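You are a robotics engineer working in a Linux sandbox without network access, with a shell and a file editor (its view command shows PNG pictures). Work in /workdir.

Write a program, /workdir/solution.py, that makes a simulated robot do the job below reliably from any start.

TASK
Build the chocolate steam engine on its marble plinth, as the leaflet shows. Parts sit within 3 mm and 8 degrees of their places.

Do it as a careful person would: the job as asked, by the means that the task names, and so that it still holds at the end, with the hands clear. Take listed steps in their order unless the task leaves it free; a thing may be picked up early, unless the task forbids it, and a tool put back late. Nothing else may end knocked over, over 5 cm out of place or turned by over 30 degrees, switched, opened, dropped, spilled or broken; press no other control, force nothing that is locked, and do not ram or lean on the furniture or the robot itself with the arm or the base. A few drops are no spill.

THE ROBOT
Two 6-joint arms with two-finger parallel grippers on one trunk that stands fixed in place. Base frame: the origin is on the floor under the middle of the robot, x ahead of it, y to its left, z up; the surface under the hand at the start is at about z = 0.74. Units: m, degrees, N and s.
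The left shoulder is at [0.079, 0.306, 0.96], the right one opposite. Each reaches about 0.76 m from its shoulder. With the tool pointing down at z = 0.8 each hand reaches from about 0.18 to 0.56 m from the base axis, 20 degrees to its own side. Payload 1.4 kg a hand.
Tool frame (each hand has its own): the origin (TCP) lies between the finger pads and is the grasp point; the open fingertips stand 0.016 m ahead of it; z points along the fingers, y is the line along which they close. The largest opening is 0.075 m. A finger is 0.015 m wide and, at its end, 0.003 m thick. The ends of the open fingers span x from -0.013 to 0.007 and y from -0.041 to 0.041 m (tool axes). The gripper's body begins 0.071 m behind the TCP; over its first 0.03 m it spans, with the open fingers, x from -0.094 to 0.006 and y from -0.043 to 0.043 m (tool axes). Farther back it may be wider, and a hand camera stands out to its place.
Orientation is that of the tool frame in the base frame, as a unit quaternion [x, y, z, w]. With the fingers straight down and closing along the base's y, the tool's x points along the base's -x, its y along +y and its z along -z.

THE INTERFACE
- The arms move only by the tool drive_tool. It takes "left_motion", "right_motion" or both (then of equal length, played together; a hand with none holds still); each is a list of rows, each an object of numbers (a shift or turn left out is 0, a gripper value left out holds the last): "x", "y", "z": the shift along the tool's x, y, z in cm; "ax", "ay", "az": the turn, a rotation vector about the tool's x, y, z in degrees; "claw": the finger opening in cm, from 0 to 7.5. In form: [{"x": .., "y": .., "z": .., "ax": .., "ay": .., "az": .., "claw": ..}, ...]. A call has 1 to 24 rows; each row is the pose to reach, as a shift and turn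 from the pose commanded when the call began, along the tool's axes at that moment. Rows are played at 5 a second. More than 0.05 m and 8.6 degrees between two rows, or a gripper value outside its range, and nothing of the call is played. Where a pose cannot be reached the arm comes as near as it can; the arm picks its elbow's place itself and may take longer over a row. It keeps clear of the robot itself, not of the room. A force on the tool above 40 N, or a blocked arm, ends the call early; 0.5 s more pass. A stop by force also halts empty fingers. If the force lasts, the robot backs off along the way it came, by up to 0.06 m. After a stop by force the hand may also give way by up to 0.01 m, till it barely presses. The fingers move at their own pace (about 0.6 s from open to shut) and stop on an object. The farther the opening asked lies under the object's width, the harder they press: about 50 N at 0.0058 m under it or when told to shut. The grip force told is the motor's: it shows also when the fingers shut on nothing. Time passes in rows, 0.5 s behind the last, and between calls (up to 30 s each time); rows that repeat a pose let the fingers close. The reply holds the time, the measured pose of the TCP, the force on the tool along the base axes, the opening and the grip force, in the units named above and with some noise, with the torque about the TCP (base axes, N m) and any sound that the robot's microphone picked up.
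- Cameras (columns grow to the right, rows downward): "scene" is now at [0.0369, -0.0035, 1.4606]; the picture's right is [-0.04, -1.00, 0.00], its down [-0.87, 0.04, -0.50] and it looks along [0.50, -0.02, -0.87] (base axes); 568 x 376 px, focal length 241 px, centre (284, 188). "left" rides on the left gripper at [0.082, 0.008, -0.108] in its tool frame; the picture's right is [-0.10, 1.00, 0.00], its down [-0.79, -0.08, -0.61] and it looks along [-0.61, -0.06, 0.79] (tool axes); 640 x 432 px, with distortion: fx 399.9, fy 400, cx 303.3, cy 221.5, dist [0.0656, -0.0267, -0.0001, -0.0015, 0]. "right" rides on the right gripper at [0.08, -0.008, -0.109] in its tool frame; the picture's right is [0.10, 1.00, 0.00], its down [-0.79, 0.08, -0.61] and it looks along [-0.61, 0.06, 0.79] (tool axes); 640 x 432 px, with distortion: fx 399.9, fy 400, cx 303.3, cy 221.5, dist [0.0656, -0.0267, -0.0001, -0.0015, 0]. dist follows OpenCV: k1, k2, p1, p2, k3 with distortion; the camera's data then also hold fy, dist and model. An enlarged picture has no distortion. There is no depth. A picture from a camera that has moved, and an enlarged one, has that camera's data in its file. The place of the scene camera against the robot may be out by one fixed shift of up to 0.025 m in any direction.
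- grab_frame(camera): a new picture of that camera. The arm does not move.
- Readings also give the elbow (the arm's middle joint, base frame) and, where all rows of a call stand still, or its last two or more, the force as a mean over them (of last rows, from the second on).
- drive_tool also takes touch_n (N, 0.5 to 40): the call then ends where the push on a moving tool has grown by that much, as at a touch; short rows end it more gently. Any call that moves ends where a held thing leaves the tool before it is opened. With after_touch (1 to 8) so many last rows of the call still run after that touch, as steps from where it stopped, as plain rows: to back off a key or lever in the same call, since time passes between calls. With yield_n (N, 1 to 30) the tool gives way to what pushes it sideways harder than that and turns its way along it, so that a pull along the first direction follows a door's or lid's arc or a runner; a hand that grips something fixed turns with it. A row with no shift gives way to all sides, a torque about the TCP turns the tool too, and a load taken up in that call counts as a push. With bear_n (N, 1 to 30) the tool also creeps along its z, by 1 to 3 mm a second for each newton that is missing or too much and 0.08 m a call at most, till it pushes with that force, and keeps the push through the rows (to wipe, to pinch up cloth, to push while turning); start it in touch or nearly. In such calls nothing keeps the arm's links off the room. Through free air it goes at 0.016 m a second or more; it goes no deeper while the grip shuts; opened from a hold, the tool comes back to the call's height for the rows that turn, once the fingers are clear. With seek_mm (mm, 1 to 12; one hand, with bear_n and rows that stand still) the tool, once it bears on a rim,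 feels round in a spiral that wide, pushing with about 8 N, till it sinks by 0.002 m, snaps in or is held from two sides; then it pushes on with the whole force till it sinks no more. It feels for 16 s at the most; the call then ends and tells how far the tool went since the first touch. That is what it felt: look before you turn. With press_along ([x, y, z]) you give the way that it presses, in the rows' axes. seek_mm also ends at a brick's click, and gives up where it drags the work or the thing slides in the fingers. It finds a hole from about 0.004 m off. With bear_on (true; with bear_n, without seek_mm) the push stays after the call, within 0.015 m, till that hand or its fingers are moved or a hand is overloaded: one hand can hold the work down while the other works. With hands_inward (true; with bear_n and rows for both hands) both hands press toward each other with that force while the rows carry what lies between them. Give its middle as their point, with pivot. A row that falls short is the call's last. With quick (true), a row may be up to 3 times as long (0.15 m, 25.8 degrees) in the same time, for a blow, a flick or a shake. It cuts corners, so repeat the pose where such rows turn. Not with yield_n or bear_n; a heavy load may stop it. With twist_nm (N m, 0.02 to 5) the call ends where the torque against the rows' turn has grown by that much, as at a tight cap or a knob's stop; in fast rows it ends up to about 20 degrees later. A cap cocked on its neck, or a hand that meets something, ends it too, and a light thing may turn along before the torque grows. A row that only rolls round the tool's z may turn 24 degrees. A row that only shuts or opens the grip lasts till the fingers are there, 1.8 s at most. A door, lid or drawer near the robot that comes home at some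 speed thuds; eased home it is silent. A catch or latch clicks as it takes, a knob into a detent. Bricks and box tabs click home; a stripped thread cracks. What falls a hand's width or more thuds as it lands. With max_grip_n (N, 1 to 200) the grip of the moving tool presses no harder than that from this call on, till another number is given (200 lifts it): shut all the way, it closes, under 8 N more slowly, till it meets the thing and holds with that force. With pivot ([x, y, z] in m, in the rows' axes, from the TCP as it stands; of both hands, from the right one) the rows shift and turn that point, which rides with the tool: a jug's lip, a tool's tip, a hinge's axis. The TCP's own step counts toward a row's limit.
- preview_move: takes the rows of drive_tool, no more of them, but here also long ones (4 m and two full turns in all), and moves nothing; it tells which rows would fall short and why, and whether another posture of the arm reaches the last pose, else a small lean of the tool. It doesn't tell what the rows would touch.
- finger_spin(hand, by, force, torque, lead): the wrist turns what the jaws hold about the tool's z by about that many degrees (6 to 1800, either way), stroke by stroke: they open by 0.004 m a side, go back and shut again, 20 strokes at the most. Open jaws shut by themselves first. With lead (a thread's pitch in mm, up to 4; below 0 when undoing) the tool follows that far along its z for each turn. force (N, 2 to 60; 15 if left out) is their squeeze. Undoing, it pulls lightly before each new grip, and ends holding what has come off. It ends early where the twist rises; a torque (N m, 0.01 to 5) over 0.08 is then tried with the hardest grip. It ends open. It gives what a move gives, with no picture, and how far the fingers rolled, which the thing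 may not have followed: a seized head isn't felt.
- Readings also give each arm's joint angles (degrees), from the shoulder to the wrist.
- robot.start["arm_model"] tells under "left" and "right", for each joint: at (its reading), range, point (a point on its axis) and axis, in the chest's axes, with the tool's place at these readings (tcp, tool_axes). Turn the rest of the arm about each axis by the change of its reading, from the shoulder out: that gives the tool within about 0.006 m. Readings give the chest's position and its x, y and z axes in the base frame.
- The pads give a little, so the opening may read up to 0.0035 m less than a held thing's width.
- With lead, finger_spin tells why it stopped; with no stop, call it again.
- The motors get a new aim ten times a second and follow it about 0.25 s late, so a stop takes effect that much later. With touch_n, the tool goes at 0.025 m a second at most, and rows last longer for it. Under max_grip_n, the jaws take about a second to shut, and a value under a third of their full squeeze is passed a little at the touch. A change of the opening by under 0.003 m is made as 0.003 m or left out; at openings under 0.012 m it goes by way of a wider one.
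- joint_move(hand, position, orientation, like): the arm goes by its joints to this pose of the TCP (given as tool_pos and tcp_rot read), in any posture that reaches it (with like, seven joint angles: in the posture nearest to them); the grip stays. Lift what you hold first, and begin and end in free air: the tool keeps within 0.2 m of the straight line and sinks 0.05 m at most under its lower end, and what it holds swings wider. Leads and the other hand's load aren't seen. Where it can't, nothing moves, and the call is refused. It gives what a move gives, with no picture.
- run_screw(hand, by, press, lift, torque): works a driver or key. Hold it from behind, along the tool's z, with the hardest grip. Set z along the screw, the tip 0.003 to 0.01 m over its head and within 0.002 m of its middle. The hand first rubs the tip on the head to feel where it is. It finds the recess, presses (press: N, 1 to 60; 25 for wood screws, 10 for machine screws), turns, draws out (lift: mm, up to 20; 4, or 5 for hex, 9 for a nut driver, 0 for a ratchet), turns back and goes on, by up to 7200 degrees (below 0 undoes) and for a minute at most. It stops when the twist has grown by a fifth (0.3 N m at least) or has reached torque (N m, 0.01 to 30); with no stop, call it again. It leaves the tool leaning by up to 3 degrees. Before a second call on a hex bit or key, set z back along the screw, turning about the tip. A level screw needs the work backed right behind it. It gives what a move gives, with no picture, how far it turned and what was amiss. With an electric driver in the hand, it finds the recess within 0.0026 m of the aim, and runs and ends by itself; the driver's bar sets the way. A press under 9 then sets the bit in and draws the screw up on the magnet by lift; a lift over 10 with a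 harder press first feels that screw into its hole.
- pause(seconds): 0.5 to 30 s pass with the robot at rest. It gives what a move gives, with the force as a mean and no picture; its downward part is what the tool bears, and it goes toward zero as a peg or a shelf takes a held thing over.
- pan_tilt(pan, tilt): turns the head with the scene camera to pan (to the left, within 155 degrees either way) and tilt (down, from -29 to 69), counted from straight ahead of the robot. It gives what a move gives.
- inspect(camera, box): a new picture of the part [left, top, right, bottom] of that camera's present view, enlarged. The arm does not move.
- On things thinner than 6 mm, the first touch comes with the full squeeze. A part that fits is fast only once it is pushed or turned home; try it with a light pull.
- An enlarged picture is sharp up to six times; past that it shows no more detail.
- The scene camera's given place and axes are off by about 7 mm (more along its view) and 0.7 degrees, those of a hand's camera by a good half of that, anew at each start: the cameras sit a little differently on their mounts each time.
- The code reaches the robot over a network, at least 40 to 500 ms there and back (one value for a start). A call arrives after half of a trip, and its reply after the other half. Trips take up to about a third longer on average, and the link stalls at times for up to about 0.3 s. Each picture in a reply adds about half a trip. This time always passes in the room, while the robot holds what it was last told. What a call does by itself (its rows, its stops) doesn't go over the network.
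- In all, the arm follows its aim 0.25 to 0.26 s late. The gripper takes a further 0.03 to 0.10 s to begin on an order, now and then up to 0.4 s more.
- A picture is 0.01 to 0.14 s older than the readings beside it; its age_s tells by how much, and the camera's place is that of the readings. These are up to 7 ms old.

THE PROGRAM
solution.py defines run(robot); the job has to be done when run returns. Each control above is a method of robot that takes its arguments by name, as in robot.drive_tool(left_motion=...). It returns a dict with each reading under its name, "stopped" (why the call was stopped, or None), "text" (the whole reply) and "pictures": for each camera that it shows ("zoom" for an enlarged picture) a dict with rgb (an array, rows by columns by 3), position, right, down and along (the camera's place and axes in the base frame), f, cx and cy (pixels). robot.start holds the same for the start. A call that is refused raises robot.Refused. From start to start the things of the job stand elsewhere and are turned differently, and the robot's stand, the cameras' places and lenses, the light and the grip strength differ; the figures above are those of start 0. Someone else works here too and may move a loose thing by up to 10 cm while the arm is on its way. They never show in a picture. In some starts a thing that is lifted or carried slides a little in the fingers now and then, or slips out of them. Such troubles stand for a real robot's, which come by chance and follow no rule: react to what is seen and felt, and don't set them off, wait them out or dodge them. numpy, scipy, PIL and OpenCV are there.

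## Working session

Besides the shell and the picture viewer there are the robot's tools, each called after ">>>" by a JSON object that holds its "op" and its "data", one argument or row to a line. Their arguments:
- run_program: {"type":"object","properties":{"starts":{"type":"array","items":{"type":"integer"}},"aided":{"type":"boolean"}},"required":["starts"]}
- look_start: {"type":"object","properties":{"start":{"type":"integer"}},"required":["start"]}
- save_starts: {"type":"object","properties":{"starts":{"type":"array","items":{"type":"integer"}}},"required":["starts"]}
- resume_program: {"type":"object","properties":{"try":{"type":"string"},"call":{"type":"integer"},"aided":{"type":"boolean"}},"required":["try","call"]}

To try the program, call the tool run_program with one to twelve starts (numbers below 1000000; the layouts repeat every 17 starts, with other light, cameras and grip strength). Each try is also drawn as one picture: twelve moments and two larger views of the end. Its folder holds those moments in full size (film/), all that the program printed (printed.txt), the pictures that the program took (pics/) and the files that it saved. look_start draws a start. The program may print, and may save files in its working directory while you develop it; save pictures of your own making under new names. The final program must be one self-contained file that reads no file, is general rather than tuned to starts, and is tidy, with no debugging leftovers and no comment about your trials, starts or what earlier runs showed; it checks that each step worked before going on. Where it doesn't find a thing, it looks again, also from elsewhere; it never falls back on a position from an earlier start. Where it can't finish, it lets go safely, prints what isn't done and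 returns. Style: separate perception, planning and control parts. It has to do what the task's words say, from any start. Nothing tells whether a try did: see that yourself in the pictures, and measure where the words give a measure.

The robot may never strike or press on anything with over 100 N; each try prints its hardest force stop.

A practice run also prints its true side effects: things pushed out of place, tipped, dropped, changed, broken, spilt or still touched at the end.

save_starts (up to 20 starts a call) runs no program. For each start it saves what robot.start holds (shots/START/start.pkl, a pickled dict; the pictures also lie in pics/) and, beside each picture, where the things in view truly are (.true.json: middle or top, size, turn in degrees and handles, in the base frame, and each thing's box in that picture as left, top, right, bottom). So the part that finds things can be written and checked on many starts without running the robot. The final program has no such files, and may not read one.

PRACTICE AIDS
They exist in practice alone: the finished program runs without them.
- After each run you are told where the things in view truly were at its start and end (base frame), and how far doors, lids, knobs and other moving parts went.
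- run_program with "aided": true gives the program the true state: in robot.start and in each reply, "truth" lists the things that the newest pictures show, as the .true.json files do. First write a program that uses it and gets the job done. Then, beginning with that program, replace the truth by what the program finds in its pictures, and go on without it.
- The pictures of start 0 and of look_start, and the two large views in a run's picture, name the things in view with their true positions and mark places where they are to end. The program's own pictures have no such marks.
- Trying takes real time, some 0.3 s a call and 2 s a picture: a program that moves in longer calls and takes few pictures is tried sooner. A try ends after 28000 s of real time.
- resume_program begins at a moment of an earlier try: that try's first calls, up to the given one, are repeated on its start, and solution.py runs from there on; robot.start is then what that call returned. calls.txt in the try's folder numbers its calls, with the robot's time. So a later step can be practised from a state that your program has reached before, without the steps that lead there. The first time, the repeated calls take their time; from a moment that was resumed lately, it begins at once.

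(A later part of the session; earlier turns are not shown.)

```bash
cd /workdir && cat src/80_task.py
```

```text
# ======================================================================================
# The job: watching
# ======================================================================================

class Watcher:
    """Keeps the scene, and the arms' models, true to what the cameras see."""

    def __init__(self, scene, head, arms):
        self.scene, self.head, self.arms = scene, head, arms
        self.doubts = {}

    def look(self, arm, focus, doubtful=None):
        """Locate the arm, and what it holds, from a picture; gives the view and, if it holds good, the fit."""
        view = arm.view(focus)
        fit = locate_camera(view, self.scene.things, doubtful)
        good = fit and fit.overall_support(fit.edges)[0] > 0.5
        if good:
            arm.model.learn(view.camera, fit.spread(view.camera))
        if fit:
            fit.undo([t for t in fit.edges if fit.support(t)[0] < 0.5 or t.kind is PLINTH] if good else fit.slots)
        self.scene.reseat()
        if arm.held:
            locate_held(view, arm.held, arm.model.mount, self.scene.things)
        if good:
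            self._watch_seats(view, fit)
        return view, fit if good else None

    def _watch_seats(self, view, fit):
        """Count for each seated part how many pictures in a row have failed to show it where they should."""
        for thing in [t for t in fit.edges if t.seat and not self.scene.is_covered(t)]:
            share, count = fit.support(thing)
            if count > 2 * FEW_EDGES:
                amiss = share < 0.5 and seems_absent(view, thing, self.scene.without(thing), share)
                self.doubts[thing] = self.doubts.get(thing, 0) + 1 if amiss else 0

    def suspect(self):
        """A seated part that the latest pictures have cast doubt on, if there is one."""
        return next((t for t in self.scene.things if t.seat and self.doubts.get(t, 0) > 1), None)

    def look_at_engine(self, arm, focus):
        """Look, and make sure that the engine stands where it did; gives the view and the number of its edges."""
        view, fit = self.look(arm, focus)
        fit = fit or Fit(view, self.scene.things, self.scene.engine(), [], reaches=[1.2 * MM])
        share, count = fit.overall_support(self.scene.engine())
        if share < 0.35 and count > 2 * FEW_EDGES:
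            raise SceneChanged("the engine is not where it was")
        return view, count

    def look_past(self, arm, focus):
        """Look at the engine; if the part in the hand hides it, also with that part held to either side."""
        if self.look_at_engine(arm, focus)[1] < 4 * FEW_EDGES:
            start, tools = arm.q, moved(arm.tool, np.outer(BOTH, 45 * MM * self.scene.first(PLINTH).pose[:3, 1]))
            goals, room = arm.model.joints(tools)
            clear = clearance(tools, arm.balls(arm.gap), self.scene.obstacles, 12 * MM) > 10 * MM
            for goal in goals[(room > 0) & clear]:
                arm.travel(goal)
                self.look_at_engine(arm, focus)
            arm.travel(start)

    def visit(self, arm, target, distance, count, margin, blockers=()):
        """Bring the hand camera to that many places in turn from which it sees the target."""
        for goal in viewpoints(arm.model, self.scene.obstacles, target, distance, count, margin, blockers):
            arm.travel(goal, margin=margin - 12 * MM)
            yield

    def look_round(self, arm, thing):
        """Views of a part whose pose is in doubt: from where the hand is, and then from other sides."""
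        yield self.look(arm, thing.centre, thing)[0]
        for _ in self.visit(arm, thing.centre, 0.23, 3, 45 * MM, self.scene.without(thing)):
            yield self.look(arm, thing.centre, thing)[0]

    @staticmethod
    def _rival_poses(view, earlier, thing, others):
        """The ways in which a part may lie, as things with their merits, by this view and the earlier ones."""
        near, aloft = [view.project(thing.centre)], is_aloft(thing)
        finder = Finder(view, thing.kind, others, aloft=aloft)
        merits = finder.candidates(near, rival=thing, most=10) or finder.candidates()
        if earlier and all(borne_out(view, guess, others) < 0.5 for guess in merits):
            merits |= Finder(view, thing.kind, others, aloft=aloft, propped=True).candidates(near, most=10)
        for guess in merits:
            if sum(way_up_is_right(each, guess, others) for each in earlier + [view]) < 0:
                guess.pose = guess.pose @ OVERTURNED
            merits[guess] *= np.prod([borne_out(old, guess, others) for old in earlier])
        return merits

    def identify(self, arm, thing):
        """Look at a loose part with an open mind, till it is plain how it lies; it may also have been moved."""
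        others, earlier, seen = self.scene.without(thing), [], False
        for view in self.look_round(arm, thing):
            merits = self._rival_poses(view, earlier, thing, others)
            earlier.append(view)
            if merits:
                best, seen = max(merits, key=merits.get), True
                thing.pose = thing.kind.nearest_twin(best.pose, thing.pose)
                thing.spread = resting_spread(thing, 2 * MM, 3 * DEG, tilt=2 * DEG)
                plain = all(alike(guess, best) or merit < 0.8 * merits[best] for guess, merit in merits.items())
                way_up_seen = any(way_up_is_right(each, best, others) for each in earlier)
                if plain and way_up_seen and borne_out(view, best, others) > 0.55:
                    return
            elif not seen and len(earlier) > 1:
                break
        if not seen:
            self.scene.things.remove(thing)
            raise SceneChanged(f"the {thing.kind.name} is not where it was")

    def examine(self, arm, thing):
        """Go and look at a loose part from nearby."""
        next(self.visit(arm, thing.centre, 0.23, 1, 45 * MM, self.scene.without(thing)), None)
        self.identify(arm, thing)

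    def sits(self, arm, thing, seat):
        """Count a part as seated unless the pictures show otherwise; then it is loose again, or missing."""
        sureness, seen, self.doubts[thing] = 0.0, False, 0
        for view in self.look_round(arm, thing):
            verdict, T = judge_seating(view, self.scene, thing, seat)
            sureness += verdict
            if T is not None:
                thing.pose, seen = T, True
            if abs(sureness) >= 1:
                break
        if sureness >= 0:
            thing.seat, thing.spread = seat, SEATED_SPREAD
            self.scene.reseat()
        else:
            thing.seat, thing.spread = None, level_spread(thing.pose, 2 * MM, 2 * MM, 3 * DEG, 3 * DEG)
            if not seen:
                self.scene.things.remove(thing)
        return sureness >= 0

    def check_seat(self, arm, thing, seat):
        if not self.sits(arm, thing, seat):
            raise Trouble(f"the {thing.kind.name} doesn't sit in its place")

    def inspect_engine(self, arm):
        """Look the engine over from three sides for missing parts, and closely at any that doesn't show seated."""
        target, parts = self.scene.first(PLINTH).centre + 50 * MM * Z, self.scene.engine()[1:]
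        sureness = {thing: 0.0 for thing in parts if not self.scene.is_covered(thing)}
        for _ in self.visit(arm, target, 0.28, 3, 50 * MM):
            view, _ = self.look_at_engine(arm, target)
            self.scene.search(view, PARTS, aloft=True)
            for thing in sureness:
                sureness[thing] += judge_seating(view, self.scene, thing, thing.seat)[0]
        for thing in [t for t in sureness if sureness[t] < 1]:
            self.check_seat(arm, thing, thing.seat)

    def follow(self, arm, thing):
        """Refine where a part is that should not have moved; tells whether it is still there."""
        view, fit = self.look(arm, thing.centre)
        share, count = fit.support(thing) if fit and thing in fit.edges else (0, FEW_EDGES)
        if share < 0.5 and count >= FEW_EDGES:
            believed = thing.pose
            share, count = locate_body(view, thing, self.scene.things, [believed], 6 * MM)
            if share < 0.45 or count < FEW_EDGES:
                thing.pose = believed
        return share >= 0.45 or count < FEW_EDGES

    def survey(self):
        """Bring the scene up to date with the scene camera; the arms have to be parked."""
        view = self.head.view()
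        if self.scene.first(PLINTH):
            distance = self.scene.relocate_engine(view)
            for arm in self.arms:
                arm.model.shake(min(distance / 2, 4 * MM))
            self.scene.forget_unseen(view)
        else:
            self.scene.things = []
            self.scene.search(view, FIXTURES, doubt=15 * MM)
            if not self.scene.first(PLINTH):
                self.head.look_elsewhere()
                raise Trouble("the plinth is nowhere to be seen")
            self.scene.level(view)
            self.scene.fence(view)
        self.scene.search(view, FIXTURES + self.not_in_hand())

    def not_in_hand(self):
        return without_each(PARTS, [arm.held.kind for arm in self.arms if arm.held])

    def measure_hand(self, arm):
        """Find how the camera sits on the hand; tells whether it could."""
        if arm.gap < WIDEST - 2 * MM:
            arm.open(WIDEST)
        mount = measure_mount(arm.view(bare=True), arm.gap)
        if mount is not None:
            arm.model.mount, arm.model.mount_measured = mount, True
        return arm.model.mount_measured

    def calibrate(self, arm):
        """Learn the arm's errors by looking at the plinth from several sides."""
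        target = self.scene.first(PLINTH).centre
        for _ in self.visit(arm, target, 0.28, 3, 70 * MM):
            if not arm.model.mount_measured:
                self.measure_hand(arm)
            self.look_at_engine(arm, target)

    def sweep(self, arm, kind):
        """Search that arm's half of the table for a part with the hand camera."""
        for x, y in itertools.product((0.35, 0.65), ARM_BASE[arm.side][1] + np.array([-0.2, 0, 0.2])):
            target = np.array([x, y, TABLE_Z])
            for _ in self.visit(arm, target, 0.3, 1, 70 * MM):
                view = self.look(arm, target)[0]
                for propped in (False, True):
                    self.scene.search(view, [k for k in self.not_in_hand() if k is kind], propped=propped)
            if self.scene.loose(kind):
                return


# ======================================================================================
# The job: building
# ======================================================================================

PRESS_N, MOST_ASIDE = 2.5, 2.3 * MM
SETBACKS = Trouble, ValueError, LookupError  # the latter two come from fits and plans that have nothing to go on
MOST_TROUBLES, MOST_DETOURS = 24, 8
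NUDGES = np.array([(0, 0), (0, 0), (1.8, 0), (-1.8, 0), (0, 1.5), (0, -1.5)]) * MM


class Builder:
    """Builds the engine, part by part, checking each step and starting over on a part where one fails."""

    def __init__(self, robot):
        rig, self.scene = Rig(robot), Scene()
        self.arms = {side: Arm(rig, self.scene, side) for side in SIDES}
        self.watcher = Watcher(self.scene, Head(rig), list(self.arms.values()))
        self.active, self.origin = None, None
        self.models = [arm.model for arm in self.arms.values()]
        self.uncalibrated, self.sited, self.inspected = list(self.arms.values()), False, True
        self.failures, self.detours, self.straightened = [], 0, []

    def use(self, side):
        """Park whichever arm is not that one."""
        for arm in self.arms.values():
            if arm.side != side and np.abs(arm.q - parked(arm.side)).max() > 10 * DEG:
                arm.travel(parked(arm.side), margin=30 * MM)
        self.active = self.arms.get(side)
        return self.active

    def planner(self, thing):
        seats = [seat for seat in self.scene.open_seats() if seat.kind is thing.kind]
        return TransferPlanner(self.scene, self.models, thing, seats, self.failures, self.active and self.active.side,
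                               self.detours)

    @contextlib.contextmanager
    def attempt(self, arm, tool):
        """If what is done with the tool at that pose fails, later plans are to shun it."""
        try:
            yield
        except Trouble:
            self.failures.append((arm.side, tool))
            raise

    def count_detour(self, kind):
        self.detours += 1
        if self.detours > MOST_DETOURS:
            raise Trouble(f"the {kind.name} doesn't get any nearer to its place")

    # ---- sliding things

    def reach_for(self, thing, transfer):
        """Bring the open fingers round the plinth or a part that sits on it; gives the arm."""
        arm = self.use(transfer.side)
        arm.travel(arm.model.joints(drawn_back(transfer.taking(thing), HOVER))[0], transfer.grasp.opening)
        for distance in (0.6 * HOVER, 0.25 * HOVER, 0):
            self.watcher.look_at_engine(arm, transfer.taking(thing)[:3, 3])
            goal = drawn_back(transfer.taking(thing), distance)
            arm.line(goal, 6 * MM, touch_n=GUARD_N)
            arm.settle(goal, 1.2 * MM, 2 * MM)
        return arm

    def slide_plinth(self, transfer):
        """Take the bare plinth by a pillar and slide it; everything is then measured anew."""
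        plinth = self.scene.first(PLINTH)
        arm = self.reach_for(plinth, transfer)
        try:
            arm.close(PLINTH.grip_n)
            if abs(arm.gap - transfer.grasp.width) < 4 * MM:
                arm.haul(blend(plinth.pose, transfer.goal, OVERSHOOT) @ inv(plinth.pose) @ arm.tool)
        finally:
            plinth.pose = levelled(arm.tool @ inv(transfer.grasp.tool), TABLE_Z)
            arm.open(transfer.grasp.opening)
        arm.line(drawn_back(arm.tool, HOVER))
        self.use(None)
        self.scene.things.remove(plinth)
        self.uncalibrated = list(self.arms.values())
        for model in self.models:
            model.shake(3 * MM)
        self.watcher.survey()

    def crooked_part(self):
        """A seated part that the play in the engine has left too far aside, if there is one."""
        seated = filter(None, map(self.scene.occupant, SEATS))
        return next((t for t in seated if self.scene.aside(t) > MOST_ASIDE and self.straightened.count(t) < 2), None)

    def straighten(self, thing):
        """If a second look bears it out and there is room, take hold of such a part and shift it to its true place."""
        self.straightened.append(thing)
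        arm = self.active or self.use(nearer_side(thing.centre))
        for _ in self.watcher.visit(arm, thing.centre, 0.23, 1, 45 * MM, self.scene.without(thing)):
            self.watcher.look_at_engine(arm, thing.centre)
        if self.scene.aside(thing) < 0.9 * MOST_ASIDE:
            return
        transfer = self.planner(thing).plan_slide([moved(thing.pose, -self.scene.drift(thing))], [0])
        if transfer and transfer.cost < 15:
            arm = self.reach_for(thing, transfer)
            self.close_on(arm, thing, transfer)
            try:
                grip = transfer.grip(thing, arm.tool)
                thing.pose = arm.tool @ grip
                arm.settle(moved(arm.tool, -self.scene.drift(thing)), 0.7 * MM, 3 * MM, grip[:3, 3], 3 * DEG, 2)
                thing.pose = arm.tool @ grip
            finally:
                arm.open(transfer.grasp.opening)
            arm.line(drawn_back(arm.tool, HOVER))
            self.watcher.check_seat(arm, thing, thing.seat)

    def drag(self, arm, thing, tool, pull):
        """Bear on a part with the shut fingertips, and draw it along."""
        planned = thing.centre
        arm.travel(arm.model.joints(moved(tool, LIFT * Z))[0], 0)
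        for height in (10 * MM, 0):
            if not self.watcher.follow(arm, thing):
                raise SceneChanged(f"the {thing.kind.name} has moved")
            arm.line(moved(tool, thing.centre - planned + height * Z), 6 * MM, free=height > 0, touch_n=GUARD_N)
        arm.bear(-PRESS_N)
        arm.line(moved(arm.tool, pull), 4 * MM, free=False)
        arm.rest()
        thing.pose = moved(thing.pose, pull)
        arm.line(moved(arm.tool, LIFT * Z))
        arm.open(WIDEST)
        self.watcher.examine(arm, thing)
        self.count_detour(thing.kind)

    # ---- taking a part

    def choose(self):
        """A loose part of the present step, and the first carry of its way to its seat, or None if it has none."""
        kinds = list(dict.fromkeys(seat.kind for seat in self.scene.open_seats()))
        here = self.active.tool[:3, 3] if self.active else np.zeros(3)
        parts = sorted((t for t in self.scene.loose() if t.kind in kinds),
                       key=lambda t: (kinds.index(t.kind), np.linalg.norm(t.centre - here)))
        for thing in parts:
            if transfer := self.planner(thing).plan():
                return thing, transfer
        if parts:
            return parts[self.detours % len(parts)], None
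        for kind, side in itertools.product(kinds, SIDES):
            self.watcher.sweep(self.use(side), kind)
            if self.scene.loose(kind):
                return self.choose()
        raise Trouble(f"the {kinds[0].name} is nowhere to be seen")

    def hover_over(self, thing, transfer):
        """Bring a hand over the part, planning anew till what it sees bears the plan out; gives that plan."""
        for attempt in range(5):
            arm, tool = self.use(transfer.side), transfer.taking(thing)
            arm.travel(arm.model.joints(drawn_back(tool, HOVER))[0], transfer.grasp.opening)
            if attempt == 0 or not self.watcher.follow(arm, thing):
                self.watcher.identify(arm, thing)
            distance, angle = pose_gap(arm.tool, drawn_back(transfer.taking(thing), HOVER))
            if pose_gap(tool, transfer.taking(thing))[1] > 20 * DEG or not self.planner(thing).allows(transfer):
                transfer = self.planner(thing).plan()
                if transfer is None:
                    break
            elif distance < 12 * MM and angle < 10 * DEG:
                return transfer
        raise Trouble(f"there is no way to take the {thing.kind.name} to its place")

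    def close_on(self, arm, thing, transfer):
        """Shut the fingers on the part, the more exactly placed the less they overlap it."""
        tool, leeway = transfer.taking(thing), (1.5 if transfer.grasp.risk < 0.5 else 1) * MM
        arm.settle(tool, leeway, leeway, turn=3 * DEG, tries=4)
        arm.close(thing.kind.grip_n)
        if not -4.5 * MM < arm.gap - transfer.grasp.width < 2.5 * MM:
            arm.open(transfer.grasp.opening)
            raise Trouble(f"the fingers have not closed squarely on the {thing.kind.name}")

    def take(self, thing, transfer):
        """Pick a loose part up."""
        transfer = self.hover_over(thing, transfer)
        arm = self.active
        with self.attempt(arm, transfer.taking(thing)):
            for distance, leeway in ((0.6 * HOVER, 2 * MM), (0, 1 * MM)):
                goal = drawn_back(transfer.taking(thing), distance)
                arm.line(goal, touch_n=GUARD_N)
                arm.settle(goal, leeway, leeway)
                if not self.watcher.follow(arm, thing):
                    raise SceneChanged(f"the {thing.kind.name} has moved")
            self.close_on(arm, thing, transfer)
        self.scene.things.remove(thing)
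        self.origin, grip = thing.pose, transfer.grip(thing, arm.tool)
        arm.hold(Held(grip, thing.shape, kind=thing.kind, anchor=grip))
        arm.line(moved(arm.tool, LIFT * Z))
        self.watcher.look(arm, apply(arm.tool, arm.held.centre))

    def fetch(self):
        """Pick the next part up or, if a close look shows that it lies too far out for that, drag it nearer."""
        thing, transfer = self.choose()
        if transfer is None or is_precarious(thing, transfer):
            arm = self.use(nearer_side(thing.centre))
            self.watcher.examine(arm, thing)
            planner = self.planner(thing)
            transfer = planner.plan()
            near = [seat for seat in planner.seats if pose_gap(thing.pose, self.scene.seat_pose(seat))[0] < 8 * MM]
            if transfer is None and near and self.watcher.sits(arm, thing, near[0]):
                return
            if transfer is None or (is_precarious(thing, transfer) and self.detours < 3):
                if stroke := dragging_stroke(arm.model, thing, self.scene.without(thing)):
                    return self.drag(arm, thing, *stroke)
            if transfer is None:
                raise Trouble(f"the {thing.kind.name} is out of reach")
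        self.take(thing, transfer)

    # ---- leaving a part

    def bring_over(self, arm, goal):
        tool = goal @ inv(arm.held.pose)
        arm.travel(clear_above(arm.model, tool, arm.balls(arm.gap), self.scene.things))

    def aim(self, arm, goal, height):
        """Hold the part that far over its goal (a function, as it is refined), as nearly as the camera can tell."""
        for _ in range(4):
            tool = moved(goal(), height * Z) @ inv(arm.held.pose)
            if pose_gap(arm.tool, tool)[0] > 4 * MM:
                arm.line(tool, 6 * MM, touch_n=GUARD_N)
                if arm.miss(tool)[0][2] < -9 * MM:
                    raise Trouble(f"something is in the way of the {arm.held.kind.name}")
            arm.settle(tool, 0.7 * MM, 1.5 * MM, arm.held.pose[:3, 3])
            self.watcher.look_at_engine(arm, goal()[:3, 3])
            offset, angle = arm.held.kind.misfit(arm.tool @ arm.held.pose, goal())
            if np.linalg.norm(offset[:2]) < 1.1 * MM and angle < 1.5 * DEG:
                return

    def come_down(self, arm, goal, height):
        """If the part's way down to that far over its goal is narrow, go it slowly and where it is widest."""
        tool = goal() @ inv(arm.held.pose)
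        aside, narrow = way_down(tool, arm.balls(arm.gap), self.scene.without(self.scene.first(PLINTH)), height)
        if narrow > height + 7 * MM:
            self.aim(arm, lambda: moved(goal(), aside), min(narrow, (arm.tool - tool)[2, 3]))
            if not arm.creep(moved(goal(), aside + height * Z) @ inv(arm.held.pose), arm.held.pose[:3, 3]):
                raise Trouble(f"something is in the way of the {arm.held.kind.name}")

    def sink(self, arm, goal, height):
        """Let the part down to that far over its goal, pressing gently if it sticks; tells whether it got there."""
        tool, foot = moved(goal, height * Z) @ inv(arm.held.pose), arm.held.pose[:3, 3]
        arm.line(tool, 3 * MM, free=False, touch_n=GUARD_N)
        if arm.miss(tool, foot)[0][2] < -2 * MM:
            arm.press(PRESS_N)
        return arm.miss(tool, foot)[0][2] > -2.3 * MM

    def lower(self, arm, goal, entry):
        """Let the part down past its guides, which begin that far over its goal; tells whether they have caught it."""
        if entry < 7 * MM or self.sink(arm, goal(), entry - 4.5 * MM):
            self.sink(arm, goal(), -0.3 * MM)
        self.watcher.look_at_engine(arm, goal()[:3, 3])
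        offset, angle = arm.held.kind.misfit(arm.tool @ arm.held.pose, goal())
        across, up = 2.5 * MM if entry < 5 * MM else 4 * MM, np.clip(entry - 3 * MM, 2.5 * MM, 5 * MM)
        return np.linalg.norm(offset[:2]) < across and offset[2] < up and angle < 10 * DEG

    def release(self, arm, T):
        """Let go of the part, which is to come to rest at that pose, and draw the hand back; gives the part."""
        thing = Thing(T, arm.held.shape, level_spread(T, 1.5 * MM, 1.5 * MM, 3 * DEG, 3 * DEG), arm.held.kind)
        opening = parting_gap(arm.tool, arm.gap, self.scene.things)
        self.scene.things.append(thing)
        arm.open(opening)
        arm.line(drawn_back(arm.tool, HOVER))
        return thing

    def set_aside(self, arm, goal):
        """Put the part in the hand down on the table, from just over it if the fingers reach lower than it does."""
        self.bring_over(arm, goal)
        boards = [t for t in self.scene.things if t.kind is BOARD]
        room = clearance(goal @ inv(arm.held.pose), hand_balls(arm.gap + SPARE_TO_LEAVE), boards, 1.5 * MM)
        for height, stride in ((20 * MM, 6 * MM), (7 * MM, 6 * MM), (-room, 3 * MM)):
            self.watcher.look(arm, goal[:3, 3])
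            arm.line(moved(goal, height * Z) @ inv(arm.held.pose), stride, free=height > MOST_DROP, touch_n=GUARD_N)
        self.watcher.identify(arm, self.release(arm, goal))

    def fit(self, arm, seat, goal_now):
        """Put the part in the hand into its seat, at that pose or sliding down from it."""
        relative, nudge = inv(self.scene.seat_pose(seat)) @ goal_now, np.zeros(3)
        entry = max(seat.entry * MM - relative[2, 3], 0)

        def goal():
            return moved(self.scene.seat_pose(seat) @ relative, nudge)

        self.bring_over(arm, goal())
        self.watcher.look_past(arm, goal()[:3, 3])
        self.come_down(arm, goal, entry + 4 * MM)
        sight = unit((goal()[:3, 3] - (arm.tool @ arm.model.mount)[:3, 3]) * (1, 1, 0))
        for along, across in NUDGES:
            nudge = along * sight + across * np.cross(Z, sight)
            self.aim(arm, goal, entry + 4 * MM)
            if self.lower(arm, goal, entry):
                return self.watcher.check_seat(arm, self.release(arm, moved(goal(), -relative[2, 3] * Z - nudge)), seat)
            height = (arm.tool @ arm.held.pose)[2, 3] - goal()[2, 3]
            arm.line(moved(arm.tool, max(entry + 4 * MM - height, 3 * MM) * Z), 5 * MM)
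        self.failures.append((arm.side, goal() @ inv(arm.held.pose)))
        raise Trouble(f"the {seat.kind.name} doesn't go into its place")

    def carry(self, arm):
        """Take the part in the hand to its seat or, for another grasp, to a free place on the table."""
        grasp = Grasp(inv(arm.held.pose), arm.gap + 1 * MM, 0.0)
        transfer = self.planner(arm.held).plan((arm.side, grasp))
        if transfer is None:
            self.failures += 2 * [(arm.side, self.origin @ grasp.tool)]
            self.set_aside(arm, self.origin)
            raise Trouble("the grasp was of no use")
        if transfer.seat:
            with self.attempt(arm, transfer.goal @ grasp.tool):
                self.fit(arm, transfer.seat, transfer.goal)
            self.detours = 0
        else:
            kind = arm.held.kind
            self.set_aside(arm, transfer.goal)
            self.count_detour(kind)

    # ---- the whole job

    def near_engine(self):
        """Whether the working hand is close enough to the parts on the engine to have upset one."""
        seated = [t for t in self.scene.things if t.seat]
        return bool(self.active) and any(np.linalg.norm(t.centre - self.active.tool[:3, 3]) < 0.1 for t in seated)

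    def advance(self):
        """Do the next thing that the job needs."""
        holding = self.active and self.active.held
        if self.uncalibrated:
            self.watcher.calibrate(self.use(self.uncalibrated[0].side))
            self.uncalibrated.pop(0)
        elif not self.sited:
            self.sited = True
            if transfer := better_site(self.scene, self.models):
                self.slide_plinth(transfer)
        elif not holding and (thing := self.watcher.suspect()):
            self.watcher.check_seat(self.use(nearer_side(thing.centre)), thing, thing.seat)
        elif not self.inspected and not holding:
            self.watcher.inspect_engine(self.use(nearer_side(self.scene.first(PLINTH).centre)))
            self.inspected = True
        elif not holding and (thing := self.crooked_part()):
            self.straighten(thing)
            self.inspected = bool(self.scene.open_seats())
        elif holding:
            self.carry(self.active)
            self.inspected = self.inspected and bool(self.scene.open_seats())
        else:
            self.fetch()

    def recover(self, trouble):
        """Get the hand clear after some trouble, and look the table over."""
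        arm = self.active
        if arm and arm.tool[2, 3] < TABLE_Z + 0.2:
            arm.bias_doubt = 0.7
            arm.line(moved(arm.tool, 25 * MM * Z) if arm.held else drawn_back(arm.tool, 35 * MM))
        if isinstance(trouble, SceneChanged) or not (arm and arm.held):
            self.use(None)
            self.watcher.survey()
            self.active = arm
            self.inspected = self.inspected and not self.scene.missing(self.watcher.not_in_hand())

    def leave_off(self):
        """Set down what is still in a hand, and get both arms clear."""
        for _ in range(3):
            try:
                if self.active and self.active.held:
                    self.set_aside(self.active, self.origin)
                return self.use(None)
            except SETBACKS as trouble:
                print(f"Trouble: {trouble}.")

    def build(self):
        for arm in self.arms.values():
            with contextlib.suppress(*SETBACKS):
                self.watcher.measure_hand(arm)
        pending, troubles = SceneChanged(), 0
        while (self.scene.open_seats() or not self.inspected or self.crooked_part()) and troubles < MOST_TROUBLES:
            try:
                if pending:
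                    self.recover(pending)
                    pending = None
                self.advance()
            except SETBACKS as trouble:
                print(f"Trouble: {trouble}.")
                pending, troubles = trouble, troubles + 1
                self.inspected = self.inspected and not self.near_engine()
        self.leave_off()
        lacking = [seat.kind.name for seat in SEATS if not self.scene.occupant(seat)]
        print(f"Not in place: {', '.join(lacking)}." if lacking else "The engine is built.")


def run(robot):
    Builder(robot).build()
```

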